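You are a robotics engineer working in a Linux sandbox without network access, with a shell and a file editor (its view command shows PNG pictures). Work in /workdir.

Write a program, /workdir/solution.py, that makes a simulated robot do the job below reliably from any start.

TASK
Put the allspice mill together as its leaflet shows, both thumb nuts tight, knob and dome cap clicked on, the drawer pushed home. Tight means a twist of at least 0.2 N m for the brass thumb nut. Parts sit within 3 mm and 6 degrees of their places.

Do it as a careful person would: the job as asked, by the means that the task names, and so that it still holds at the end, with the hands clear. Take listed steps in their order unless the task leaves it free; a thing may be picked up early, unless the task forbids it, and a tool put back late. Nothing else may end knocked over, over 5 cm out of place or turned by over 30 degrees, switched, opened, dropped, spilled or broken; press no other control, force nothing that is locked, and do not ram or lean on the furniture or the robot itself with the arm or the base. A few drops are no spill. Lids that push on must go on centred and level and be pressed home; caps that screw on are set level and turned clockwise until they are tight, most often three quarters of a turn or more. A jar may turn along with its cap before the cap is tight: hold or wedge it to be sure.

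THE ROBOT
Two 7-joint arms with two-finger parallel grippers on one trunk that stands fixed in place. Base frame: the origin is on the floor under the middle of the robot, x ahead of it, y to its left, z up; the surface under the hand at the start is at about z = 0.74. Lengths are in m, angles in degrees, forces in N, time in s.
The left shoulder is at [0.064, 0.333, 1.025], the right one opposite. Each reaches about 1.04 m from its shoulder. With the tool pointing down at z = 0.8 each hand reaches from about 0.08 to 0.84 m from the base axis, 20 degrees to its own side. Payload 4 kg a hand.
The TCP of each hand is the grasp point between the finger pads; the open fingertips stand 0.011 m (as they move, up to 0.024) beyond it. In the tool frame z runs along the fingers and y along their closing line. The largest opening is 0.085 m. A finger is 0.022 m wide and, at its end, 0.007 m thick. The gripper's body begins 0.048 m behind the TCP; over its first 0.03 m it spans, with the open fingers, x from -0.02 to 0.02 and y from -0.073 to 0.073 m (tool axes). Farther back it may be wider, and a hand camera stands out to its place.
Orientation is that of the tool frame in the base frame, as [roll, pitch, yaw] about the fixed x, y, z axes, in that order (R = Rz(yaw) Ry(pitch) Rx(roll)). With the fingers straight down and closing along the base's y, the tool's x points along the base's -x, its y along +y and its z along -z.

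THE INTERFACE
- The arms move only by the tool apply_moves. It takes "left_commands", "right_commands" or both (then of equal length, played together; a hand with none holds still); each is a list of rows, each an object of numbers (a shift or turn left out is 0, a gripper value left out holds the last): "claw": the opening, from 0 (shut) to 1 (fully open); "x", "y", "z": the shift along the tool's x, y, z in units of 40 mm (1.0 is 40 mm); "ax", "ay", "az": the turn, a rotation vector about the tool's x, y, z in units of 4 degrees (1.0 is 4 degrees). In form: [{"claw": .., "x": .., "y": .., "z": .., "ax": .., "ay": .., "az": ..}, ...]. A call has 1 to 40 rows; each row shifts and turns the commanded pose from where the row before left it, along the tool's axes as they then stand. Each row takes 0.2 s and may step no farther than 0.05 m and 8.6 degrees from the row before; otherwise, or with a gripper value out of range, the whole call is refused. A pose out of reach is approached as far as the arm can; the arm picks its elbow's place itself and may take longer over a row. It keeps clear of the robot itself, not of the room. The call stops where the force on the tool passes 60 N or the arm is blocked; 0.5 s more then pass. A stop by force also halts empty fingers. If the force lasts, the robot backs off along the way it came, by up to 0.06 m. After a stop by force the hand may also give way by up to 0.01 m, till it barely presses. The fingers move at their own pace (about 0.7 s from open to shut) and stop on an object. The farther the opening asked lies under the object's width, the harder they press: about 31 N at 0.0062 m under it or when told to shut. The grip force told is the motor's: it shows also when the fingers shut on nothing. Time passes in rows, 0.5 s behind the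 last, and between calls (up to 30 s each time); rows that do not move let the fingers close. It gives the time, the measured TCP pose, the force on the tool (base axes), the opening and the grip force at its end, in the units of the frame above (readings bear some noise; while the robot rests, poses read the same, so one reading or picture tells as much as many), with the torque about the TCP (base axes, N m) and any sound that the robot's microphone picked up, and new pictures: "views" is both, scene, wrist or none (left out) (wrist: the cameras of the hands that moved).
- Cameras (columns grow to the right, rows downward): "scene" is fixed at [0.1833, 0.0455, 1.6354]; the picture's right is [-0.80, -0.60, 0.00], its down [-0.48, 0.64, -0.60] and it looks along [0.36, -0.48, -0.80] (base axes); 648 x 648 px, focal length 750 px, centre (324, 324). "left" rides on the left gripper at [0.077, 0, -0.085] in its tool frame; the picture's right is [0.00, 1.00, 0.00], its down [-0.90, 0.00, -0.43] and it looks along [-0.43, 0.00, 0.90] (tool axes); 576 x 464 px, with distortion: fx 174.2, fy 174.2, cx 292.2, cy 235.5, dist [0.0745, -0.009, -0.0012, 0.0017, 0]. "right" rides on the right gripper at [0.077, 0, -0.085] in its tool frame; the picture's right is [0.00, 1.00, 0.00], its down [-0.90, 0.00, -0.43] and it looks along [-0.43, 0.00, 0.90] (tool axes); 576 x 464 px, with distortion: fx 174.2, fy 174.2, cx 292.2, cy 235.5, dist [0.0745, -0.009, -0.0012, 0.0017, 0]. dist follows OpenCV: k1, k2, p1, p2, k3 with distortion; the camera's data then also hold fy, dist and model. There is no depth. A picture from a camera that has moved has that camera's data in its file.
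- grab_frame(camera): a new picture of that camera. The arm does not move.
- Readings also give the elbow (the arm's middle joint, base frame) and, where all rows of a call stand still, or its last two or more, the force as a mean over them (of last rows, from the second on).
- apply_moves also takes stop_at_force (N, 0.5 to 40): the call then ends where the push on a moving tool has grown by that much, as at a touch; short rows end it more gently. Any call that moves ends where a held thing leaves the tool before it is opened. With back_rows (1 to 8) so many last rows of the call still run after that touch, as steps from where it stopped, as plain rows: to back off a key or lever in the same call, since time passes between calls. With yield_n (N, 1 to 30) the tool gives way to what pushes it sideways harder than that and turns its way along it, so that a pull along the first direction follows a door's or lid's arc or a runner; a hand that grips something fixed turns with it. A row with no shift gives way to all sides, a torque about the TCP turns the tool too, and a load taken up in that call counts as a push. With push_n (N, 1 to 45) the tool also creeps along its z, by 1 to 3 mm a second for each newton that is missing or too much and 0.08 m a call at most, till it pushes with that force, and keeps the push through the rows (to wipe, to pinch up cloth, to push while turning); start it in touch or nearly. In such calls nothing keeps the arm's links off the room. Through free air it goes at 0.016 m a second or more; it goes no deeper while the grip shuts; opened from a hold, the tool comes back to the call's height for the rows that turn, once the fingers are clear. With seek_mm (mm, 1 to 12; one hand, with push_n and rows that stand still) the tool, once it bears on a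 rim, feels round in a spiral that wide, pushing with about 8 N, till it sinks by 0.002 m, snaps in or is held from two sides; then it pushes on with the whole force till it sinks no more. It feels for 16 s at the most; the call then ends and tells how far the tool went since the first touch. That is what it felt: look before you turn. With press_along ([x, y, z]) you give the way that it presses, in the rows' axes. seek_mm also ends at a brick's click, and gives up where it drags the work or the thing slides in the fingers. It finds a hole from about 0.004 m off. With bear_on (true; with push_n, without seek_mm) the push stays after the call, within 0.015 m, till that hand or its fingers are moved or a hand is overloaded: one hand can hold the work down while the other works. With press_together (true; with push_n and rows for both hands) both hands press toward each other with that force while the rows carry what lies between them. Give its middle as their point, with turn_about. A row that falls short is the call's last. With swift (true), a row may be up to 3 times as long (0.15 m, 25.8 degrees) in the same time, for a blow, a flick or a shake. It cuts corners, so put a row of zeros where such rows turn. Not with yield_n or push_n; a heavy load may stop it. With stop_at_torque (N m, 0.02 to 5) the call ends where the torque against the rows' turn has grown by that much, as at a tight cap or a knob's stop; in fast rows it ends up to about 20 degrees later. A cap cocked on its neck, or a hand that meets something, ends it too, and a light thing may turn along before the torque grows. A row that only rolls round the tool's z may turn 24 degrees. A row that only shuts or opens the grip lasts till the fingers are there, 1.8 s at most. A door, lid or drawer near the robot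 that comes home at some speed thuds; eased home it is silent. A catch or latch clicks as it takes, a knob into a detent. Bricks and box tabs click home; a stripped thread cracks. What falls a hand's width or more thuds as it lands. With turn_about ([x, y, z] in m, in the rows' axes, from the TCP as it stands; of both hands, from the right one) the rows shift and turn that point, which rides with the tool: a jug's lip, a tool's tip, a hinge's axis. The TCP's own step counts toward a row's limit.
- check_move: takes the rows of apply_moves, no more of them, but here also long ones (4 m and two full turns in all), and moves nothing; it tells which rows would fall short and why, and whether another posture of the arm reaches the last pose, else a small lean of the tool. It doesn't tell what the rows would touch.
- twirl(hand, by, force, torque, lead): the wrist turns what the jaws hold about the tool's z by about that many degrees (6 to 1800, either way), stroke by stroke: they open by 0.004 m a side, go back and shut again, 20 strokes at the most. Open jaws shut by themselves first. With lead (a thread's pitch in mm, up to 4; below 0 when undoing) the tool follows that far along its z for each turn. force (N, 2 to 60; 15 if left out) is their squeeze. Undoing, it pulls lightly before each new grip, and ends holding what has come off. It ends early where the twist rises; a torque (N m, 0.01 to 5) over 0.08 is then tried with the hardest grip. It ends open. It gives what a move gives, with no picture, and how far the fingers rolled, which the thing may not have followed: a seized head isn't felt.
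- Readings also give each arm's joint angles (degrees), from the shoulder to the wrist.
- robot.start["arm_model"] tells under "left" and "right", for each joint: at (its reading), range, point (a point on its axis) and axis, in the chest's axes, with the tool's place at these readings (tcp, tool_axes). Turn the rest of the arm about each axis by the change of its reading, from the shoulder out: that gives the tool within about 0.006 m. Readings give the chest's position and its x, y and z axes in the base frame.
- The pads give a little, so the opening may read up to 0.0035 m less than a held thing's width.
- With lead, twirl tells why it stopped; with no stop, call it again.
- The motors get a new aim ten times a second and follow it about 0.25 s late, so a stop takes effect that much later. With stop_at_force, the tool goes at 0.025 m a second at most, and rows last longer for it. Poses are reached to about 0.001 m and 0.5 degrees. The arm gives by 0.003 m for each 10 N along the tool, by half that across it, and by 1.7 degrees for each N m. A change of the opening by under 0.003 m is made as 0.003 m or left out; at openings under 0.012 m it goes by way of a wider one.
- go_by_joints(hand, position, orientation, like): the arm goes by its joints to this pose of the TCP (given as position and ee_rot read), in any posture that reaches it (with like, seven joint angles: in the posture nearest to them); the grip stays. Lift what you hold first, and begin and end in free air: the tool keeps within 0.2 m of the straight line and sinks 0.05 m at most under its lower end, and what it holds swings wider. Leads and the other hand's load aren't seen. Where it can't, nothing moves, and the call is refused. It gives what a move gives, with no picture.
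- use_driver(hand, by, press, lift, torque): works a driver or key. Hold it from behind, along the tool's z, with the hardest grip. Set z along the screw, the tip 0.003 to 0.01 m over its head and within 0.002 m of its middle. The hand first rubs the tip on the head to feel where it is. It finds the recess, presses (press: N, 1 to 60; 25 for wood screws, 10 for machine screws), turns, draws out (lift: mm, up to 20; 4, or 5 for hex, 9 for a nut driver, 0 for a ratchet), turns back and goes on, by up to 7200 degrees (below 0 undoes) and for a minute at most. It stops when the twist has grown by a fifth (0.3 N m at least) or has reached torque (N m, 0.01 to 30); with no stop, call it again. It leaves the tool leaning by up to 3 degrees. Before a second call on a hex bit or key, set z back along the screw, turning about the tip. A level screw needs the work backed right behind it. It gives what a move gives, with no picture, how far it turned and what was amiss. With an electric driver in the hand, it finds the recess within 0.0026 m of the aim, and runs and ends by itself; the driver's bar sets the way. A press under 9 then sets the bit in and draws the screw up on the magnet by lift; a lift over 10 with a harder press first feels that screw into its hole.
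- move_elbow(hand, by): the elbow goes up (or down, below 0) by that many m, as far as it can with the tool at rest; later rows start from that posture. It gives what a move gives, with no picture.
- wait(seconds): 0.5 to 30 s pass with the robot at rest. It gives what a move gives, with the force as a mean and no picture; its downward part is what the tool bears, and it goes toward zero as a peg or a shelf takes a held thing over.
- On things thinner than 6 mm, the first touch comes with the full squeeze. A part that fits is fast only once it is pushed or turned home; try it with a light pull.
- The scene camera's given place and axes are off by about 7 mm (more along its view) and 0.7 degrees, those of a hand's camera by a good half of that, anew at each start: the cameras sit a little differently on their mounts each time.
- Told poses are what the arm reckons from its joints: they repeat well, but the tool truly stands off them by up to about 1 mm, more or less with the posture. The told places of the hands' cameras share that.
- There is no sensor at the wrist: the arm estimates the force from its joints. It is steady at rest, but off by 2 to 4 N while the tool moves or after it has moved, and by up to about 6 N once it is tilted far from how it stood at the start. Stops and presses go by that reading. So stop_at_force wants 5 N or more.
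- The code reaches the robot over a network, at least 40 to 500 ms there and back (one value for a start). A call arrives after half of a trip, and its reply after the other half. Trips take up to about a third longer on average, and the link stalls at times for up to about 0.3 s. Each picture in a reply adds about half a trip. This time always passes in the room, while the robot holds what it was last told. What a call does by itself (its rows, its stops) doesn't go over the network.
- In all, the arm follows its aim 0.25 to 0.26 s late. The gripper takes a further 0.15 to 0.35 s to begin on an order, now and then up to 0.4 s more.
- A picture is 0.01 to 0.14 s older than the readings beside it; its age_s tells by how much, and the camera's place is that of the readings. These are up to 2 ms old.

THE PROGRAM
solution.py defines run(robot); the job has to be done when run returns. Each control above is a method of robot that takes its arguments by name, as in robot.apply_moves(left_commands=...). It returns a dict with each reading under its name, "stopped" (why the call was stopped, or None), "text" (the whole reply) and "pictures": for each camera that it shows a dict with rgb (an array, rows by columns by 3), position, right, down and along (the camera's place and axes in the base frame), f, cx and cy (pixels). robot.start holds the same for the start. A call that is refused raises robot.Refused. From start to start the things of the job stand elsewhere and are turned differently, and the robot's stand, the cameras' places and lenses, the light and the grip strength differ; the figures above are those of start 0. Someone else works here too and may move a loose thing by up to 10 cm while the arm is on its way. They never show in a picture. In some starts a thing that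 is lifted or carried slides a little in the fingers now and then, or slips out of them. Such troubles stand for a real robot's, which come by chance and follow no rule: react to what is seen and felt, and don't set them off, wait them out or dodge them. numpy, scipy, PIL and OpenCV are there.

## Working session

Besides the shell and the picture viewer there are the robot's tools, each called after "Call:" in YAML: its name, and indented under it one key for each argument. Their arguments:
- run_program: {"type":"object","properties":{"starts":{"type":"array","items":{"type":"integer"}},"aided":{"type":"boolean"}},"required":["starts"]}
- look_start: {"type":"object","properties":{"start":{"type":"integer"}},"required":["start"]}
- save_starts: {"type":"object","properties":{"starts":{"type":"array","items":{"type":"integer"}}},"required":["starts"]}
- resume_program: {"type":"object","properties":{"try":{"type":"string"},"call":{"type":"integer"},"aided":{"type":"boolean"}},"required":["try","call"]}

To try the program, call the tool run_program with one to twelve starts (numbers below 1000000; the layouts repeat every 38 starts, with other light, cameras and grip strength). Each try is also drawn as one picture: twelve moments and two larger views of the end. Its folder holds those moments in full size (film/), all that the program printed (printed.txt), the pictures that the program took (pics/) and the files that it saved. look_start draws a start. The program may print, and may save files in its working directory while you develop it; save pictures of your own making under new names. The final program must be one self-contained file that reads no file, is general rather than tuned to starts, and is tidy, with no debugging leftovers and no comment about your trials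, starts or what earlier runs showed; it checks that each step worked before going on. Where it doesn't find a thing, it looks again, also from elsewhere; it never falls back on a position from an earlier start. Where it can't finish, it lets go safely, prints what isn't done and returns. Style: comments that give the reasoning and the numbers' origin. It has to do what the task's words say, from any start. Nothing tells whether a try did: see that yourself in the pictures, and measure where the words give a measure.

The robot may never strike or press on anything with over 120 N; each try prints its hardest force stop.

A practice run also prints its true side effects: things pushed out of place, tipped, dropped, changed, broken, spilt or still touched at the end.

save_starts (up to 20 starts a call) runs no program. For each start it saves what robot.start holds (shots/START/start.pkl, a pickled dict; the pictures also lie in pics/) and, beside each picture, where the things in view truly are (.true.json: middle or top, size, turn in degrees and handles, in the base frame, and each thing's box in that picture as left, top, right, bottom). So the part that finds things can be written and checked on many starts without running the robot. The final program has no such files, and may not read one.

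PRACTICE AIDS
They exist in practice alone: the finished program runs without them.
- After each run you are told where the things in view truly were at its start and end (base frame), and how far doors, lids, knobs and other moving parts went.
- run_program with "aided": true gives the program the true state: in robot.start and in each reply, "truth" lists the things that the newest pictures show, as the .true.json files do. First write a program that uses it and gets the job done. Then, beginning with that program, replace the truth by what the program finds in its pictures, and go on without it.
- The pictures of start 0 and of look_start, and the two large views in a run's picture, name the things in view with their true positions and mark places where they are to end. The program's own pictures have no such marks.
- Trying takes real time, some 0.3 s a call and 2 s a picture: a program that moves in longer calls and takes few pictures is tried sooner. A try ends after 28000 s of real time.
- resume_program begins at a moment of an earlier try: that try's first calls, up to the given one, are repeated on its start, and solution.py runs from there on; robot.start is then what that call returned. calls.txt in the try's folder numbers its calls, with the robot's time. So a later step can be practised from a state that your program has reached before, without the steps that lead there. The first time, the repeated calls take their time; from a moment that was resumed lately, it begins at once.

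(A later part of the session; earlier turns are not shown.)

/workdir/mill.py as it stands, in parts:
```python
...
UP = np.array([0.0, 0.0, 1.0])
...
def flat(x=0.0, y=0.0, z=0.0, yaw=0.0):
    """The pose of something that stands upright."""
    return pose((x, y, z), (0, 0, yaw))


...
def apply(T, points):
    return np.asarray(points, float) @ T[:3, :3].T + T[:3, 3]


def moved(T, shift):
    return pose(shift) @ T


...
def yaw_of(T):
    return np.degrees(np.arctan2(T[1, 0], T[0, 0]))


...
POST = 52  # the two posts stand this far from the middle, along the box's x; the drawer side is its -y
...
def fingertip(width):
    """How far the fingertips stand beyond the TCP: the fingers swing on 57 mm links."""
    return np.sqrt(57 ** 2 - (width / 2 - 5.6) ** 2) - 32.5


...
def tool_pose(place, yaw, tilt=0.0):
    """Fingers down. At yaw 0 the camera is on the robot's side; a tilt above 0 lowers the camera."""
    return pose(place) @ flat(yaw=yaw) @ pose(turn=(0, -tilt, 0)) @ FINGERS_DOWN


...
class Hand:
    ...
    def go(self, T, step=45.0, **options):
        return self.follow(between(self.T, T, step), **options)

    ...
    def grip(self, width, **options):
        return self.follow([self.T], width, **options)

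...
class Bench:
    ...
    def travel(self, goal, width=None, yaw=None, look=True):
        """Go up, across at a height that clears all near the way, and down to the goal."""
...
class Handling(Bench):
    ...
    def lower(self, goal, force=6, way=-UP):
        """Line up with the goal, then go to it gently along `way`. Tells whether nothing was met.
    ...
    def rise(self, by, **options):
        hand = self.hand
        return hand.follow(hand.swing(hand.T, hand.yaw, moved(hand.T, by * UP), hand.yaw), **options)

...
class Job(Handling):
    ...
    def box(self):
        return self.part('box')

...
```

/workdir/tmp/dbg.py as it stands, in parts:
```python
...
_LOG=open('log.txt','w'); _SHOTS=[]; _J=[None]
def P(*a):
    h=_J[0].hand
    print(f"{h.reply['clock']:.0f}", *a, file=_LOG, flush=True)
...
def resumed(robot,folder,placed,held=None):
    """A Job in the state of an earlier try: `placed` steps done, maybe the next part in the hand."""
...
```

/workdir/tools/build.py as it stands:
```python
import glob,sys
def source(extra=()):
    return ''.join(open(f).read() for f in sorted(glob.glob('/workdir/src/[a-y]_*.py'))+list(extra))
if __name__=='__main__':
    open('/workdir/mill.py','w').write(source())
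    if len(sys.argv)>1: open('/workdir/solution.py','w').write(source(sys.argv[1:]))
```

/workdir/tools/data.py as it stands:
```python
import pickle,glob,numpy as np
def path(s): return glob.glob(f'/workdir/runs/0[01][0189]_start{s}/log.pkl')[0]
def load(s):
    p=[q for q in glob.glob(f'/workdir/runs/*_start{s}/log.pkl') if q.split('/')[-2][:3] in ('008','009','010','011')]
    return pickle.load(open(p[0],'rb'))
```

Call:
run_program:
  starts: [39,41,42,43,44,45,47,48,49,50,51,52]
  aided: true

```text
start 39: the program ran to its end; ended at 55 s after 20 calls; force stops 0; side effects: none; picture: runs/018_start39/film.png
truly, at the start (base frame, m): walnut mill box middle [0.701, -0.356, 0.806], turned -96.0 degrees; ring burr middle [0.553, -0.469, 0.75], turned -75.0 degrees; burr spindle middle [0.731, -0.136, 0.804], turned -98.0 degrees; copper hopper middle [0.481, -0.07, 0.763], turned -60.0 degrees; iron bridge middle [0.681, -0.094, 0.767], turned -98.0 degrees; brass bush middle [0.552, -0.098, 0.75], turned -35.0 degrees; red grind ring middle [0.545, -0.382, 0.747], turned -75.0 degrees; steel crank middle [0.477, -0.24, 0.749], turned -90.0 degrees; catch drawer middle [0.565, -0.189, 0.76], turned -153.0 degrees; brass thumb nut middle [0.675, -0.575, 0.747], turned -147.0 degrees; brass thumb nut middle [0.697, -0.518, 0.747], turned 143.0 degrees; black dome cap middle [0.63, -0.554, 0.749], turned 2.0 degrees; walnut crank knob middle [0.488, -0.441, 0.754], turned 38.0 degrees; cork stopper middle [0.532, 0.001, 0.752], turned -90.0 degrees; cork stopper middle [0.532, 0.063, 0.752], turned -90.0 degrees; cork stopper middle [0.532, 0.125, 0.752], turned -90.0 degrees
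truly, at the end (base frame, m): walnut mill box middle [0.701, -0.356, 0.806], turned -96.0 degrees; ring burr middle [0.553, -0.469, 0.75], turned -75.0 degrees; burr spindle middle [0.731, -0.136, 0.804], turned -98.0 degrees; copper hopper middle [0.481, -0.07, 0.763], turned -60.0 degrees; iron bridge middle [0.681, -0.094, 0.767], turned -98.0 degrees; brass bush middle [0.552, -0.098, 0.75], turned -35.0 degrees; red grind ring middle [0.545, -0.382, 0.747], turned -75.0 degrees; steel crank middle [0.477, -0.24, 0.749], turned -90.0 degrees; catch drawer middle [0.565, -0.189, 0.76], turned -153.0 degrees; brass thumb nut middle [0.675, -0.575, 0.747], turned -147.0 degrees; brass thumb nut middle [0.697, -0.518, 0.747], turned 143.0 degrees; black dome cap middle [0.63, -0.554, 0.749], turned 2.0 degrees; walnut crank knob middle [0.488, -0.441, 0.754], turned 38.0 degrees; mill leaflet middle [0.927, -0.369, 0.873], turned -90.0 degrees; spindle stand middle [0.708, -0.098, 0.751], turned -98.0 degrees; rack upright middle [0.677, 0.037, 0.782], turned -90.0 degrees

start 41: the program ran to its end; ended at 58 s after 20 calls; force stops 0; side effects: none; picture: runs/018_start41/film.png
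truly, at the start (base frame, m): walnut mill box middle [0.567, -0.407, 0.806], turned 116.0 degrees; ring burr middle [0.714, -0.557, 0.75], turned 94.0 degrees; burr spindle middle [0.708, -0.188, 0.804], turned -92.0 degrees; copper hopper middle [0.552, -0.147, 0.763], turned -169.0 degrees; iron bridge middle [0.654, -0.152, 0.767], turned -92.0 degrees; brass bush middle [0.595, -0.27, 0.75], turned 154.0 degrees; red grind ring middle [0.655, -0.641, 0.747], turned 13.0 degrees; steel crank middle [0.447, -0.642, 0.749], turned -26.0 degrees; catch drawer middle [0.515, -0.225, 0.76], turned -90.0 degrees; brass thumb nut middle [0.403, -0.279, 0.747], turned -113.0 degrees; brass thumb nut middle [0.567, -0.6, 0.747], turned -89.0 degrees; black dome cap middle [0.701, -0.403, 0.749], turned 41.0 degrees; walnut crank knob middle [0.438, -0.425, 0.754], turned -61.0 degrees; cork stopper middle [0.482, -0.049, 0.752], turned -90.0 degrees; cork stopper middle [0.482, 0.013, 0.752], turned -90.0 degrees; cork stopper middle [0.482, 0.075, 0.752], turned -90.0 degrees
truly, at the end (base frame, m): walnut mill box middle [0.567, -0.407, 0.806], turned 116.0 degrees; ring burr middle [0.714, -0.557, 0.75], turned 94.0 degrees; burr spindle middle [0.708, -0.188, 0.804], turned -92.0 degrees; copper hopper middle [0.552, -0.147, 0.763], turned -169.0 degrees; iron bridge middle [0.654, -0.152, 0.767], turned -92.0 degrees; brass bush middle [0.595, -0.27, 0.75], turned 154.0 degrees; red grind ring middle [0.655, -0.641, 0.747], turned 13.0 degrees; steel crank middle [0.447, -0.642, 0.749], turned -26.0 degrees; catch drawer middle [0.515, -0.225, 0.76], turned -90.0 degrees; brass thumb nut middle [0.403, -0.279, 0.747], turned -113.0 degrees; brass thumb nut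 middle [0.567, -0.6, 0.747], turned -89.0 degrees; black dome cap middle [0.701, -0.403, 0.749], turned 41.0 degrees; walnut crank knob middle [0.438, -0.425, 0.754], turned -61.0 degrees; mill leaflet middle [0.87, -0.324, 0.873], turned -89.0 degrees; spindle stand middle [0.681, -0.153, 0.751], turned -92.0 degrees; lemongrass stalk middle [0.497, 0.399, 0.787], turned -90.0 degrees

start 42: the program ran to its end; ended at 61 s after 20 calls; force stops 0; side effects: none; picture: runs/018_start42/film.png
truly, at the start (base frame, m): walnut mill box middle [0.714, -0.393, 0.806], turned -91.0 degrees; ring burr middle [0.65, -0.62, 0.75], turned -22.0 degrees; burr spindle middle [0.759, -0.241, 0.804], turned -93.0 degrees; copper hopper middle [0.583, -0.174, 0.763], turned -83.0 degrees; iron bridge middle [0.706, -0.203, 0.767], turned -93.0 degrees; brass bush middle [0.601, -0.408, 0.75], turned 27.0 degrees; red grind ring middle [0.473, -0.437, 0.747], turned 20.0 degrees; steel crank middle [0.725, -0.581, 0.749], turned 117.0 degrees; catch drawer middle [0.555, -0.313, 0.76], turned -4.0 degrees; brass thumb nut middle [0.701, -0.7, 0.747], turned 100.0 degrees; brass thumb nut middle [0.6, -0.55, 0.747], turned 1.0 degrees; black dome cap middle [0.555, -0.702, 0.749], turned 136.0 degrees; walnut crank knob middle [0.528, -0.531, 0.754], turned 62.0 degrees; cork stopper middle [0.532, -0.037, 0.752], turned -90.0 degrees; cork stopper middle [0.532, 0.025, 0.752], turned -90.0 degrees; cork stopper middle [0.532, -0.099, 0.752], turned -90.0 degrees
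truly, at the end (base frame, m): walnut mill box middle [0.714, -0.393, 0.806], turned -91.0 degrees; ring burr middle [0.65, -0.62, 0.75], turned -22.0 degrees; burr spindle middle [0.759, -0.241, 0.804], turned -93.0 degrees; copper hopper middle [0.583, -0.174, 0.763], turned -83.0 degrees; iron bridge middle [0.706, -0.203, 0.767], turned -93.0 degrees; brass bush middle [0.601, -0.408, 0.75], turned 27.0 degrees; red grind ring middle [0.473, -0.437, 0.747], turned 20.0 degrees; steel crank middle [0.725, -0.581, 0.749], turned 117.0 degrees; catch drawer middle [0.555, -0.313, 0.76], turned -4.0 degrees; brass thumb nut middle [0.701, -0.7, 0.747], turned 100.0 degrees; brass thumb nut middle [0.6, -0.55, 0.747], turned 1.0 degrees; black dome cap middle [0.555, -0.702, 0.749], turned 136.0 degrees; walnut crank knob middle [0.528, -0.531, 0.754], turned 62.0 degrees; mill leaflet middle [0.91, -0.379, 0.873], turned -91.0 degrees; spindle stand middle [0.733, -0.205, 0.751], turned -93.0 degrees; rack upright middle [0.677, -0.063, 0.782], turned -90.0 degrees

start 43: the program ran to its end; ended at 52 s after 20 calls; force stops 0; side effects: none; picture: runs/018_start43/film.png
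truly, at the start (base frame, m): walnut mill box middle [0.696, -0.347, 0.806], turned -91.0 degrees; ring burr middle [0.569, -0.513, 0.75], turned 89.0 degrees; burr spindle middle [0.757, -0.203, 0.804], turned -85.0 degrees; copper hopper middle [0.56, -0.161, 0.763], turned -57.0 degrees; iron bridge middle [0.699, -0.173, 0.767], turned -85.0 degrees; brass bush middle [0.814, -0.048, 0.75], turned 54.0 degrees; red grind ring middle [0.617, -0.661, 0.747], turned 118.0 degrees; steel crank middle [0.568, -0.393, 0.749], turned -56.0 degrees; catch drawer middle [0.415, -0.373, 0.76], turned 17.0 degrees; brass thumb nut middle [0.381, -0.515, 0.747], turned -109.0 degrees; brass thumb nut middle [0.735, -0.646, 0.747], turned 177.0 degrees; black dome cap middle [0.542, -0.313, 0.749], turned -168.0 degrees; walnut crank knob middle [0.737, -0.508, 0.754], turned -61.0 degrees; cork stopper middle [0.532, -0.049, 0.752], turned -90.0 degrees; cork stopper middle [0.532, 0.013, 0.752], turned -90.0 degrees; price sign middle [0.61, 0.015, 0.763], turned -90.0 degrees
truly, at the end (base frame, m): walnut mill box middle [0.696, -0.347, 0.806], turned -91.0 degrees; ring burr middle [0.569, -0.513, 0.75], turned 89.0 degrees; burr spindle middle [0.757, -0.203, 0.804], turned -85.0 degrees; copper hopper middle [0.56, -0.161, 0.763], turned -57.0 degrees; iron bridge middle [0.699, -0.173, 0.767], turned -85.0 degrees; brass bush middle [0.814, -0.048, 0.75], turned 54.0 degrees; red grind ring middle [0.617, -0.661, 0.747], turned 118.0 degrees; steel crank middle [0.568, -0.393, 0.749], turned -56.0 degrees; catch drawer middle [0.415, -0.373, 0.76], turned 17.0 degrees; brass thumb nut middle [0.381, -0.515, 0.747], turned -109.0 degrees; brass thumb nut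 middle [0.735, -0.646, 0.747], turned 177.0 degrees; black dome cap middle [0.542, -0.313, 0.749], turned -168.0 degrees; walnut crank knob middle [0.737, -0.508, 0.754], turned -61.0 degrees; mill leaflet middle [0.914, -0.336, 0.873], turned -90.0 degrees; spindle stand middle [0.726, -0.171, 0.751], turned -85.0 degrees; rack upright middle [0.677, -0.013, 0.782], turned -90.0 degrees

start 44: the program ran to its end; ended at 51 s after 20 calls; force stops 0; side effects: none; picture: runs/018_start44/film.png
truly, at the start (base frame, m): walnut mill box middle [0.656, -0.297, 0.806], turned -87.0 degrees; ring burr middle [0.35, -0.459, 0.75], turned -25.0 degrees; burr spindle middle [0.696, -0.158, 0.804], turned -86.0 degrees; copper hopper middle [0.505, -0.196, 0.763], turned -169.0 degrees; iron bridge middle [0.638, -0.127, 0.767], turned -86.0 degrees; brass bush middle [0.625, -0.409, 0.75], turned 126.0 degrees; red grind ring middle [0.576, -0.445, 0.747], turned -93.0 degrees; steel crank middle [0.558, -0.643, 0.749], turned -78.0 degrees; catch drawer middle [0.396, -0.146, 0.76], turned -94.0 degrees; brass thumb nut middle [0.419, -0.32, 0.747], turned -107.0 degrees; brass thumb nut middle [0.553, -0.514, 0.747], turned -162.0 degrees; black dome cap middle [0.492, -0.449, 0.749], turned 45.0 degrees; walnut crank knob middle [0.483, -0.365, 0.754], turned 69.0 degrees; header sign middle [0.701, 0.065, 0.83], turned -90.0 degrees; rack upright middle [0.627, 0.037, 0.782], turned -90.0 degrees; price sign middle [0.56, 0.065, 0.763], turned -90.0 degrees
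truly, at the end (base frame, m): walnut mill box middle [0.656, -0.297, 0.806], turned -87.0 degrees; ring burr middle [0.35, -0.459, 0.75], turned -25.0 degrees; burr spindle middle [0.696, -0.158, 0.804], turned -86.0 degrees; copper hopper middle [0.505, -0.196, 0.763], turned -169.0 degrees; iron bridge middle [0.638, -0.127, 0.767], turned -86.0 degrees; brass bush middle [0.625, -0.409, 0.75], turned 126.0 degrees; red grind ring middle [0.576, -0.445, 0.747], turned -93.0 degrees; steel crank middle [0.558, -0.643, 0.749], turned -78.0 degrees; catch drawer middle [0.396, -0.146, 0.76], turned -94.0 degrees; brass thumb nut middle [0.419, -0.32, 0.747], turned -107.0 degrees; brass thumb nut middle [0.553, -0.514, 0.747], turned -162.0 degrees; black dome cap middle [0.492, -0.449, 0.749], turned 45.0 degrees; walnut crank knob middle [0.483, -0.365, 0.754], turned 69.0 degrees; mill leaflet middle [0.851, -0.295, 0.873], turned -92.0 degrees; spindle stand middle [0.665, -0.125, 0.751], turned -86.0 degrees; rack upright middle [0.627, 0.037, 0.782], turned -90.0 degrees

start 45: the program ran to its end; ended at 53 s after 20 calls; force stops 0; side effects: none; picture: runs/018_start45/film.png
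truly, at the start (base frame, m): walnut mill box middle [0.66, -0.439, 0.806], turned -85.0 degrees; ring burr middle [0.467, -0.686, 0.75], turned 82.0 degrees; burr spindle middle [0.635, -0.234, 0.804], turned -84.0 degrees; copper hopper middle [0.486, -0.257, 0.763], turned 45.0 degrees; iron bridge middle [0.577, -0.205, 0.767], turned -84.0 degrees; brass bush middle [0.692, -0.14, 0.75], turned 36.0 degrees; red grind ring middle [0.33, -0.455, 0.747], turned -107.0 degrees; steel crank middle [0.463, -0.609, 0.749], turned 164.0 degrees; catch drawer middle [0.494, -0.397, 0.76], turned -145.0 degrees; brass thumb nut middle [0.594, -0.559, 0.747], turned -86.0 degrees; brass thumb nut middle [0.654, -0.725, 0.747], turned 116.0 degrees; black dome cap middle [0.618, -0.664, 0.749], turned -180.0 degrees; walnut crank knob middle [0.402, -0.324, 0.754], turned -161.0 degrees; cork stopper middle [0.482, -0.037, 0.752], turned -90.0 degrees; cork stopper middle [0.482, -0.099, 0.752], turned -90.0 degrees; cork stopper middle [0.482, 0.025, 0.752], turned -90.0 degrees
truly, at the end (base frame, m): walnut mill box middle [0.66, -0.439, 0.806], turned -85.0 degrees; ring burr middle [0.467, -0.686, 0.75], turned 82.0 degrees; burr spindle middle [0.635, -0.234, 0.804], turned -84.0 degrees; copper hopper middle [0.486, -0.257, 0.763], turned 45.0 degrees; iron bridge middle [0.577, -0.205, 0.767], turned -84.0 degrees; brass bush middle [0.692, -0.14, 0.75], turned 36.0 degrees; red grind ring middle [0.33, -0.455, 0.747], turned -107.0 degrees; steel crank middle [0.463, -0.609, 0.749], turned 164.0 degrees; catch drawer middle [0.494, -0.397, 0.76], turned -145.0 degrees; brass thumb nut middle [0.594, -0.559, 0.747], turned -86.0 degrees; brass thumb nut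 middle [0.654, -0.725, 0.747], turned 116.0 degrees; black dome cap middle [0.618, -0.664, 0.749], turned -180.0 degrees; walnut crank knob middle [0.402, -0.324, 0.754], turned -161.0 degrees; mill leaflet middle [0.871, -0.475, 0.873], turned -91.0 degrees; spindle stand middle [0.604, -0.202, 0.751], turned -84.0 degrees; lemongrass stalk middle [0.497, 0.349, 0.787], turned -90.0 degrees

start 47: the program ran to its end; ended at 53 s after 20 calls; force stops 0; side effects: none; picture: runs/018_start47/film.png
truly, at the start (base frame, m): walnut mill box middle [0.685, -0.284, 0.806], turned -89.0 degrees; ring burr middle [0.426, -0.276, 0.75], turned -176.0 degrees; burr spindle middle [0.765, -0.15, 0.804], turned -90.0 degrees; copper hopper middle [0.528, -0.25, 0.763], turned 39.0 degrees; iron bridge middle [0.71, -0.115, 0.767], turned -90.0 degrees; brass bush middle [0.866, -0.011, 0.75], turned -54.0 degrees; red grind ring middle [0.648, -0.611, 0.747], turned -174.0 degrees; steel crank middle [0.487, -0.401, 0.749], turned -137.0 degrees; catch drawer middle [0.599, -0.134, 0.76], turned -20.0 degrees; brass thumb nut middle [0.569, -0.538, 0.747], turned -32.0 degrees; brass thumb nut middle [0.626, -0.394, 0.747], turned -144.0 degrees; black dome cap middle [0.605, -0.49, 0.749], turned 160.0 degrees; walnut crank knob middle [0.76, -0.526, 0.754], turned 91.0 degrees; cork stopper middle [0.532, 0.001, 0.752], turned -90.0 degrees; cork stopper middle [0.532, 0.063, 0.752], turned -90.0 degrees; price sign middle [0.61, 0.065, 0.763], turned -90.0 degrees
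truly, at the end (base frame, m): walnut mill box middle [0.685, -0.284, 0.806], turned -89.0 degrees; ring burr middle [0.426, -0.276, 0.75], turned -176.0 degrees; burr spindle middle [0.765, -0.15, 0.804], turned -90.0 degrees; copper hopper middle [0.528, -0.25, 0.763], turned 39.0 degrees; iron bridge middle [0.71, -0.115, 0.767], turned -90.0 degrees; brass bush middle [0.866, -0.011, 0.75], turned -54.0 degrees; red grind ring middle [0.648, -0.611, 0.747], turned -174.0 degrees; steel crank middle [0.487, -0.401, 0.749], turned -137.0 degrees; catch drawer middle [0.599, -0.134, 0.76], turned -20.0 degrees; brass thumb nut middle [0.569, -0.538, 0.747], turned -32.0 degrees; brass thumb nut middle [0.626, -0.394, 0.747], turned -144.0 degrees; black dome cap middle [0.605, -0.49, 0.749], turned 160.0 degrees; walnut crank knob middle [0.76, -0.526, 0.754], turned 91.0 degrees; mill leaflet middle [0.914, -0.278, 0.873], turned -88.0 degrees; spindle stand middle [0.737, -0.115, 0.751], turned -90.0 degrees; rack upright middle [0.677, 0.037, 0.782], turned -90.0 degrees

start 48: the program ran to its end; ended at 54 s after 20 calls; force stops 0; side effects: none; picture: runs/018_start48/film.png
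truly, at the start (base frame, m): walnut mill box middle [0.639, -0.355, 0.806], turned -84.0 degrees; ring burr middle [0.572, -0.583, 0.75], turned 0.0 degrees; burr spindle middle [0.707, -0.219, 0.804], turned -92.0 degrees; copper hopper middle [0.853, -0.092, 0.763], turned 72.0 degrees; iron bridge middle [0.653, -0.182, 0.767], turned -92.0 degrees; brass bush middle [0.551, -0.148, 0.75], turned -150.0 degrees; red grind ring middle [0.441, -0.481, 0.747], turned 148.0 degrees; steel crank middle [0.501, -0.688, 0.749], turned -129.0 degrees; catch drawer middle [0.457, -0.319, 0.76], turned 82.0 degrees; brass thumb nut middle [0.551, -0.515, 0.747], turned 179.0 degrees; brass thumb nut middle [0.517, -0.46, 0.747], turned -124.0 degrees; black dome cap middle [0.694, -0.545, 0.749], turned 13.0 degrees; walnut crank knob middle [0.596, -0.468, 0.754], turned -147.0 degrees; cork stopper middle [0.482, -0.049, 0.752], turned -90.0 degrees; cork stopper middle [0.482, 0.013, 0.752], turned -90.0 degrees; price sign middle [0.56, 0.015, 0.763], turned -90.0 degrees
truly, at the end (base frame, m): walnut mill box middle [0.639, -0.355, 0.806], turned -84.0 degrees; ring burr middle [0.572, -0.583, 0.75], turned 0.0 degrees; burr spindle middle [0.707, -0.219, 0.804], turned -92.0 degrees; copper hopper middle [0.853, -0.092, 0.763], turned 72.0 degrees; iron bridge middle [0.653, -0.182, 0.767], turned -92.0 degrees; brass bush middle [0.551, -0.148, 0.75], turned -150.0 degrees; red grind ring middle [0.441, -0.481, 0.747], turned 148.0 degrees; steel crank middle [0.501, -0.688, 0.749], turned -129.0 degrees; catch drawer middle [0.457, -0.319, 0.76], turned 82.0 degrees; brass thumb nut middle [0.551, -0.515, 0.747], turned 179.0 degrees; brass thumb nut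 middle [0.517, -0.46, 0.747], turned -124.0 degrees; black dome cap middle [0.694, -0.545, 0.749], turned 13.0 degrees; walnut crank knob middle [0.596, -0.468, 0.754], turned -147.0 degrees; spindle stand middle [0.68, -0.183, 0.751], turned -92.0 degrees; mill leaflet middle [0.874, -0.377, 0.873], turned -87.0 degrees; rack upright middle [0.627, -0.013, 0.782], turned -90.0 degrees

start 49: the program ran to its end; ended at 53 s after 20 calls; force stops 0; side effects: none; picture: runs/018_start49/film.png
truly, at the start (base frame, m): walnut mill box middle [0.512, -0.367, 0.806], turned -84.0 degrees; ring burr middle [0.69, -0.408, 0.75], turned -164.0 degrees; burr spindle middle [0.762, -0.204, 0.804], turned -85.0 degrees; copper hopper middle [0.614, -0.11, 0.763], turned -90.0 degrees; iron bridge middle [0.704, -0.174, 0.767], turned -85.0 degrees; brass bush middle [0.747, -0.49, 0.75], turned -117.0 degrees; red grind ring middle [0.554, -0.625, 0.747], turned 133.0 degrees; steel crank middle [0.78, -0.643, 0.749], turned -54.0 degrees; catch drawer middle [0.54, -0.197, 0.76], turned 89.0 degrees; brass thumb nut middle [0.712, -0.308, 0.747], turned 167.0 degrees; brass thumb nut middle [0.419, -0.494, 0.747], turned 138.0 degrees; black dome cap middle [0.578, -0.697, 0.749], turned 75.0 degrees; walnut crank knob middle [0.76, -0.398, 0.754], turned 97.0 degrees; cork stopper middle [0.532, -0.049, 0.752], turned -90.0 degrees; cork stopper middle [0.532, 0.013, 0.752], turned -90.0 degrees; rack upright middle [0.677, -0.013, 0.782], turned -90.0 degrees
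truly, at the end (base frame, m): walnut mill box middle [0.512, -0.367, 0.806], turned -84.0 degrees; ring burr middle [0.69, -0.408, 0.75], turned -164.0 degrees; burr spindle middle [0.762, -0.204, 0.804], turned -85.0 degrees; copper hopper middle [0.614, -0.11, 0.763], turned -90.0 degrees; iron bridge middle [0.704, -0.174, 0.767], turned -85.0 degrees; brass bush middle [0.747, -0.49, 0.75], turned -117.0 degrees; red grind ring middle [0.554, -0.625, 0.747], turned 133.0 degrees; steel crank middle [0.78, -0.643, 0.749], turned -54.0 degrees; catch drawer middle [0.54, -0.197, 0.76], turned 89.0 degrees; brass thumb nut middle [0.712, -0.308, 0.747], turned 167.0 degrees; brass thumb nut middle [0.419, -0.494, 0.747], turned 138.0 degrees; black dome cap middle [0.578, -0.697, 0.749], turned 75.0 degrees; walnut crank knob middle [0.76, -0.398, 0.754], turned 97.0 degrees; spindle stand middle [0.731, -0.172, 0.751], turned -85.0 degrees; cork stopper middle [0.532, -0.049, 0.752], turned -90.0 degrees; mill leaflet middle [0.903, -0.339, 0.873], turned -89.0 degrees

start 50: the program ran to its end; ended at 62 s after 20 calls; force stops 0; side effects: none; picture: runs/018_start50/film.png
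truly, at the start (base frame, m): walnut mill box middle [0.651, -0.384, 0.806], turned -98.0 degrees; ring burr middle [0.372, -0.452, 0.75], turned -167.0 degrees; burr spindle middle [0.698, -0.208, 0.804], turned -90.0 degrees; copper hopper middle [0.551, -0.104, 0.763], turned -110.0 degrees; iron bridge middle [0.643, -0.173, 0.767], turned -90.0 degrees; brass bush middle [0.449, -0.149, 0.75], turned -57.0 degrees; red grind ring middle [0.694, -0.541, 0.747], turned 3.0 degrees; steel crank middle [0.457, -0.463, 0.749], turned -36.0 degrees; catch drawer middle [0.484, -0.23, 0.76], turned -104.0 degrees; brass thumb nut middle [0.529, -0.379, 0.747], turned 134.0 degrees; brass thumb nut middle [0.489, -0.572, 0.747], turned 37.0 degrees; black dome cap middle [0.386, -0.369, 0.749], turned 118.0 degrees; walnut crank knob middle [0.638, -0.525, 0.754], turned -91.0 degrees; cork stopper middle [0.482, -0.049, 0.752], turned -90.0 degrees; cork stopper middle [0.482, 0.013, 0.752], turned -90.0 degrees; cork stopper middle [0.482, 0.075, 0.752], turned -90.0 degrees
truly, at the end (base frame, m): walnut mill box middle [0.651, -0.384, 0.806], turned -98.0 degrees; ring burr middle [0.372, -0.452, 0.75], turned -167.0 degrees; burr spindle middle [0.698, -0.208, 0.804], turned -90.0 degrees; copper hopper middle [0.551, -0.104, 0.763], turned -110.0 degrees; iron bridge middle [0.643, -0.173, 0.767], turned -90.0 degrees; brass bush middle [0.449, -0.149, 0.75], turned -57.0 degrees; red grind ring middle [0.694, -0.541, 0.747], turned 3.0 degrees; steel crank middle [0.457, -0.463, 0.749], turned -36.0 degrees; catch drawer middle [0.484, -0.23, 0.76], turned -104.0 degrees; brass thumb nut middle [0.529, -0.379, 0.747], turned 134.0 degrees; brass thumb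 nut middle [0.489, -0.572, 0.747], turned 37.0 degrees; black dome cap middle [0.386, -0.369, 0.749], turned 118.0 degrees; walnut crank knob middle [0.638, -0.525, 0.754], turned -91.0 degrees; mill leaflet middle [0.867, -0.365, 0.873], turned -90.0 degrees; spindle stand middle [0.67, -0.173, 0.751], turned -90.0 degrees; lemongrass stalk middle [0.497, 0.399, 0.787], turned -90.0 degrees

start 51: the program ran to its end; ended at 56 s after 20 calls; force stops 0; side effects: none; picture: runs/018_start51/film.png
truly, at the start (base frame, m): walnut mill box middle [0.648, -0.356, 0.806], turned -90.0 degrees; ring burr middle [0.414, -0.429, 0.75], turned 85.0 degrees; burr spindle middle [0.715, -0.225, 0.804], turned -91.0 degrees; copper hopper middle [0.521, -0.392, 0.763], turned 178.0 degrees; iron bridge middle [0.66, -0.189, 0.767], turned -91.0 degrees; brass bush middle [0.775, -0.092, 0.75], turned 130.0 degrees; red grind ring middle [0.691, -0.559, 0.747], turned -177.0 degrees; steel crank middle [0.698, -0.659, 0.749], turned -85.0 degrees; catch drawer middle [0.393, -0.34, 0.76], turned -114.0 degrees; brass thumb nut middle [0.433, -0.246, 0.747], turned -125.0 degrees; brass thumb nut middle [0.504, -0.552, 0.747], turned -45.0 degrees; black dome cap middle [0.394, -0.593, 0.749], turned 173.0 degrees; walnut crank knob middle [0.531, -0.271, 0.754], turned 167.0 degrees; rack upright middle [0.627, -0.013, 0.782], turned -90.0 degrees; header sign middle [0.701, 0.015, 0.83], turned -90.0 degrees; cork stopper middle [0.482, -0.049, 0.752], turned -90.0 degrees
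truly, at the end (base frame, m): walnut mill box middle [0.648, -0.356, 0.806], turned -90.0 degrees; ring burr middle [0.414, -0.429, 0.75], turned 85.0 degrees; burr spindle middle [0.715, -0.225, 0.804], turned -91.0 degrees; copper hopper middle [0.521, -0.392, 0.763], turned 178.0 degrees; iron bridge middle [0.66, -0.189, 0.767], turned -91.0 degrees; brass bush middle [0.775, -0.092, 0.75], turned 130.0 degrees; red grind ring middle [0.691, -0.559, 0.747], turned -177.0 degrees; steel crank middle [0.698, -0.659, 0.749], turned -85.0 degrees; catch drawer middle [0.393, -0.34, 0.76], turned -114.0 degrees; brass thumb nut middle [0.433, -0.246, 0.747], turned -125.0 degrees; brass thumb nut middle [0.504, -0.552, 0.747], turned -45.0 degrees; black dome cap middle [0.394, -0.593, 0.749], turned 173.0 degrees; walnut crank knob middle [0.531, -0.271, 0.754], turned 167.0 degrees; mill leaflet middle [0.853, -0.361, 0.873], turned -90.0 degrees; spindle stand middle [0.687, -0.19, 0.751], turned -91.0 degrees; rack upright middle [0.627, -0.013, 0.782], turned -90.0 degrees

start 52: the program ran to its end; ended at 52 s after 20 calls; force stops 0; side effects: none; picture: runs/018_start52/film.png
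truly, at the start (base frame, m): walnut mill box middle [0.652, -0.52, 0.806], turned -91.0 degrees; ring burr middle [0.493, -0.606, 0.75], turned 129.0 degrees; burr spindle middle [0.704, -0.252, 0.804], turned -96.0 degrees; copper hopper middle [0.383, -0.291, 0.763], turned 56.0 degrees; iron bridge middle [0.653, -0.211, 0.767], turned -96.0 degrees; brass bush middle [0.553, -0.275, 0.75], turned -36.0 degrees; red grind ring middle [0.599, -0.402, 0.747], turned 150.0 degrees; steel crank middle [0.584, -0.712, 0.749], turned -52.0 degrees; catch drawer middle [0.45, -0.39, 0.76], turned 76.0 degrees; brass thumb nut middle [0.643, -0.342, 0.747], turned -72.0 degrees; brass thumb nut middle [0.694, -0.676, 0.747], turned -41.0 degrees; black dome cap middle [0.588, -0.353, 0.749], turned -170.0 degrees; walnut crank knob middle [0.49, -0.501, 0.754], turned -167.0 degrees; header sign middle [0.701, 0.015, 0.83], turned -90.0 degrees; rack upright middle [0.627, -0.013, 0.782], turned -90.0 degrees; rack upright middle [0.627, 0.043, 0.782], turned -90.0 degrees
truly, at the end (base frame, m): walnut mill box middle [0.652, -0.52, 0.806], turned -91.0 degrees; ring burr middle [0.493, -0.606, 0.75], turned 129.0 degrees; burr spindle middle [0.704, -0.252, 0.804], turned -96.0 degrees; copper hopper middle [0.383, -0.291, 0.763], turned 56.0 degrees; iron bridge middle [0.653, -0.211, 0.767], turned -96.0 degrees; brass bush middle [0.553, -0.275, 0.75], turned -36.0 degrees; red grind ring middle [0.599, -0.402, 0.747], turned 150.0 degrees; steel crank middle [0.584, -0.712, 0.749], turned -52.0 degrees; catch drawer middle [0.45, -0.39, 0.76], turned 76.0 degrees; brass thumb nut middle [0.643, -0.342, 0.747], turned -72.0 degrees; brass thumb nut middle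 [0.694, -0.676, 0.747], turned -41.0 degrees; black dome cap middle [0.588, -0.353, 0.749], turned -170.0 degrees; walnut crank knob middle [0.49, -0.501, 0.754], turned -167.0 degrees; mill leaflet middle [0.876, -0.388, 0.873], turned -92.0 degrees; spindle stand middle [0.68, -0.214, 0.751], turned -96.0 degrees; lemongrass stalk middle [0.497, 0.399, 0.787], turned -90.0 degrees
```

```bash
cd /workdir; export OMP_NUM_THREADS=1 OPENBLAS_NUM_THREADS=1; for d in runs/018_start*; do echo -n "$(basename $d) "; grep -v '^    #' $d/log.txt | sed -n 2p | tr ';' '\n' | grep -c ','; done | tr '\n' ';'; echo; cat tools/lay.py | head -30; python3 - <<'E'
import sys; sys.path.insert(0,'tools')
import json,glob,numpy as np,pickle
from data import load
out={}
for s in range(38):
    d={}
    for f in glob.glob(f'shots/{s}/pics/*.true.json'):
        t=json.load(open(f)); t=t if isinstance(t,list) else t.get('things',t)
        for x in t: d.setdefault((x['name'],round(x['centre'][0],2),round(x['centre'][1],2)),x)
    L=load(s)
    for tag,r in L[:10]:
        for x in r.get('truth') or []: d.setdefault((x['name'],round(x['centre'][0],2),round(x['centre'][1],2)),x)
    out[s]=list(d.values())
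    g=lambda n:[(int(x['centre'][0]*1000),int(x['centre'][1]*1000),int(x['yaw'])) for x in out[s] if x['name']==n]
    print(s,'box',*g('walnut mill box'),'leaf',*g('mill leaflet'),'stand',*g('spindle stand'))
pickle.dump(out,open('tmp/layouts.pkl','wb'))
print([x for x in out[0] if x['name'] in('mill leaflet','spindle stand')])
E
```

```text
018_start39 13;018_start41 13;018_start42 13;018_start43 13;018_start44 13;018_start45 13;018_start47 13;018_start48 13;018_start49 13;018_start50 13;018_start51 13;018_start52 13;
import json,pickle,numpy as np
def truth(s):
    T={}
    L=[]
    for c in ['scene','right','left']:
        for t in json.load(open(f'shots/{s}/pics/000_{c}.true.json'))['things']:
            key=(t['name'],tuple(t['centre']))
            if key not in T: T[key]=t; L.append(t)
    return L
if __name__=='__main__':
  for s in range(40):
    L=truth(s)
    st=pickle.load(open(f'shots/{s}/start.pkl','rb'))
    print(s, 'L',st['left_position'],'R',st['right_position'], 'cam',st['pictures']['scene']['position'],st['pictures']['scene']['f'], st['pictures']['right']['f'])
    print('   ', ' '.join(f"{t['name'].split()[-1]}({t['centre'][0]:.2f},{t['centre'][1]:.2f},{t['yaw']:.0f})" for t in L if 'cork' not in t['name']))
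0 box (655, -371, -92) leaf (862, -353, -88) stand (675, -149, -88)
1 box (701, -356, -96) leaf (927, -369, -90) stand (708, -98, -98)
2 box (652, -369, -82) leaf (865, -355, -92) stand (687, -165, -90)
3 box (567, -407, 116) leaf (870, -324, -89) stand (681, -152, -92)
4 box (714, -393, -91) leaf (910, -379, -91) stand (733, -205, -93)
5 box (696, -347, -91) leaf (914, -336, -90) stand (726, -171, -85)
6 box (656, -297, -87) leaf (851, -294, -92) stand (665, -125, -85)
7 box (660, -439, -85) leaf (871, -475, -91) stand (604, -202, -84)
8 box (656, -444, 82) leaf (856, -457, -91) stand (684, -269, -90)
9 box (685, -285, -89) leaf (914, -278, -88) stand (737, -115, -90)
10 box (639, -355, -84) leaf (874, -377, -87) stand (680, -183, -92)
11 box (512, -367, -84) leaf (903, -339, -89) stand (731, -172, -85)
12 box (651, -384, -98) leaf (867, -365, -90) stand (670, -173, -90)
13 box (648, -356, -90) leaf (853, -362, -90) stand (687, -190, -92)
14 box (651, -520, -91) leaf (876, -389, -92) stand (679, -214, -96)
15 box (659, -362, -88) leaf (871, -360, -89) stand (687, -185, -88)
16 box (623, -363, -84) leaf (861, -413, -93) stand (687, -165, -90)
17 box (475, -560, -72) leaf (980, -376, -90) stand (787, -165, -90)
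18 box (624, -414, 122) leaf (868, -411, -87) stand (687, -215, -90)
19 box (633, -307, -166) leaf (919, -317, -88) stand (727, -113, -99)
20 box (625, -391, -84) leaf (866, -363, -89) stand (687, -165, -90)
21 box (501, -355, -9) leaf (910, -213, -95) stand (705, -96, -97)
22 box (709, -316, 93) leaf (966, -289, -90) stand (775, -128, -88)
23 box (643, -360, -95) leaf (858, -359, -94) stand (669, -146, -87)
24 box (436, -238, 38) leaf (916, -417, -89) stand (737, -215, -90)
25 box (711, -454, -3) leaf (907, -400, -90) stand (733, -225, -95)
26 box (647, -385, -87) leaf (865, -413, -89) stand (631, -192, -87)
27 box (700, -409, -100) leaf (920, -450, -91) stand (696, -219, -80)
28 box (657, -347, -98) leaf (860, -391, -90) stand (681, -127, -90)
29 box (682, -431, -104) leaf (908, -410, -91) stand (737, -215, -90)
30 box (623, -423, 159) leaf (910, -439, -89) stand (736, -199, -89)
31 box (749, -690, 19) leaf (875, -280, -89) stand (647, -236, -94)
32 box (753, -359, -87) leaf (954, -451, -90) stand (783, -171, -89)
33 box (446, -431, 105) leaf (920, -368, -87) stand (726, -96, -92)
34 box (652, -360, -90) leaf (873, -312, -90) stand (687, -165, -90)
35 box (602, -319, -95) leaf (860, -294, -94) stand (680, -89, -91)
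36 box (661, -460, -89) leaf (867, -401, -90) stand (625, -271, -66)
37 box (705, -336, -95) leaf (914, -395, -85) stand (709, -164, -89)
[{'name': 'spindle stand', 'centre': [0.675, -0.149, 0.751], 'size': [0.156, 0.1, 0.023], 'yaw': -88.0, 'tilt': 0, 'foot_top_z': [0.74, 0.763]}, {'name': 'mill leaflet', 'centre': [0.862, -0.353, 0.873], 'size': [0.42, 0.193, 0.265], 'yaw': -88.0, 'tilt': 0, 'foot_top_z': [0.74, 1.005]}]
```

```bash
cd /workdir; cat > tmp/x4.py <<'E'
def run(robot):
    j=resumed(robot,'017_start0',0); h=j.hand; box=j.box
    def tell(tag):
        t=[t for t in h.reply.get('truth') or [] if 'box' in t['name']]
        P(tag,[(x['centre'],x['yaw'],x['tilt']) for x in t])
    def refind():
        j.rise(60,look=True); tell('after')
        t=[t for t in h.reply['truth'] if 'box' in t['name']][0]; box.T=flat(t['centre'][0]*1000,t['centre'][1]*1000,740,t['yaw'])
    def drag(d,n=3):
        for k in range(n):
            h.go(moved(h.T,np.array(d)/n),4,look=True); tell('drag')
    try:
        # A: by a post, along the line of the posts
        T=tool_pose(apply(box.T,(-POST,0,72+fingertip(11))),yaw_of(box.T)+180)
        j.travel(moved(T,70*UP),30); j.lower(T); h.grip(0); drag(-box.T[:3,0]*45); h.grip(30); refind()
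        # E: shut fingers inside the collar
        T=tool_pose(apply(box.T,(0,0,69+fingertip(0))),yaw_of(box.T)+180)
        j.travel(moved(T,70*UP),0); j.lower(T); drag((-54,0,0)); h.go(moved(h.T,(8,0,0))); refind()
        # D: collar grip, deep, half lifted
        T=tool_pose(apply(box.T,(0,0,66+fingertip(48))),yaw_of(box.T)+180)
        j.travel(moved(T,70*UP),58); j.lower(T); h.grip(38); h.go(moved(h.T,3*UP),2); drag((45,0,0)); h.grip(60); refind()
        # full lift with the deep grip
        T=tool_pose(apply(box.T,(0,0,66+fingertip(48))),yaw_of(box.T)+180)
        j.travel(moved(T,70*UP),58); j.lower(T); h.grip(38); h.go(moved(h.T,11*UP),2); drag((0,-30,0)); h.go(moved(h.T,-9*UP),2); h.grip(60); refind()
        # A across the line of the posts
        T=tool_pose(apply(box.T,(-POST,0,72+fingertip(11))),yaw_of(box.T)+180)
        j.travel(moved(T,70*UP),30); j.lower(T); h.grip(0); drag((-45,0,0)); h.grip(30); refind()
    except Exception: traceback.print_exc(file=_LOG)
    _LOG.close()
E
python3 tools/build.py tmp/dbg.py tmp/x4.py
```

```text
(no output)
```

Call:
resume_program:
  try: "runs/017_start0"
  call: 21
  aided: true

```text
start 0: the program ran to its end; ended at 148 s after 42 calls; force stops 0; side effects: none; picture: runs/019_start0/film.png
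truly, at the start (base frame, m): walnut mill box middle [0.655, -0.371, 0.806], turned -92.0 degrees; ring burr middle [0.648, -0.549, 0.75], turned -131.0 degrees; burr spindle middle [0.704, -0.183, 0.804], turned -88.0 degrees; copper hopper middle [0.568, -0.223, 0.763], turned 1.0 degrees; iron bridge middle [0.648, -0.15, 0.767], turned -88.0 degrees; brass bush middle [0.508, -0.202, 0.75], turned 115.0 degrees; red grind ring middle [0.604, -0.712, 0.747], turned -42.0 degrees; steel crank middle [0.441, -0.294, 0.749], turned 4.0 degrees; catch drawer middle [0.427, -0.486, 0.76], turned 149.0 degrees; brass thumb nut middle [0.5, -0.386, 0.747], turned 72.0 degrees; brass thumb nut middle [0.733, -0.678, 0.747], turned -152.0 degrees; black dome cap middle [0.724, -0.476, 0.749], turned 9.0 degrees; walnut crank knob middle [0.509, -0.511, 0.754], turned 3.0 degrees; cork stopper middle [0.482, -0.049, 0.752], turned -90.0 degrees; cork stopper middle [0.482, 0.013, 0.752], turned -90.0 degrees; cork stopper middle [0.482, 0.075, 0.752], turned -90.0 degrees
truly, at the end (base frame, m): walnut mill box middle [0.657, -0.357, 0.806], turned -77.0 degrees; ring burr middle [0.648, -0.549, 0.75], turned -131.0 degrees; burr spindle middle [0.704, -0.183, 0.804], turned -88.0 degrees; copper hopper middle [0.568, -0.223, 0.763], turned 1.0 degrees; iron bridge middle [0.648, -0.15, 0.767], turned -88.0 degrees; brass bush middle [0.508, -0.202, 0.75], turned 115.0 degrees; red grind ring middle [0.604, -0.712, 0.747], turned -42.0 degrees; steel crank middle [0.441, -0.294, 0.749], turned 4.0 degrees; catch drawer middle [0.427, -0.486, 0.76], turned 149.0 degrees; brass thumb nut middle [0.5, -0.386, 0.747], turned 72.0 degrees; brass thumb nut middle [0.733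, -0.678, 0.747], turned -152.0 degrees; black dome cap middle [0.724, -0.476, 0.749], turned 9.0 degrees; walnut crank knob middle [0.509, -0.511, 0.754], turned 3.0 degrees; spindle stand middle [0.675, -0.149, 0.751], turned -88.0 degrees; mill leaflet middle [0.862, -0.353, 0.873], turned -88.0 degrees; rack upright middle [0.627, -0.013, 0.782], turned -90.0 degrees
```

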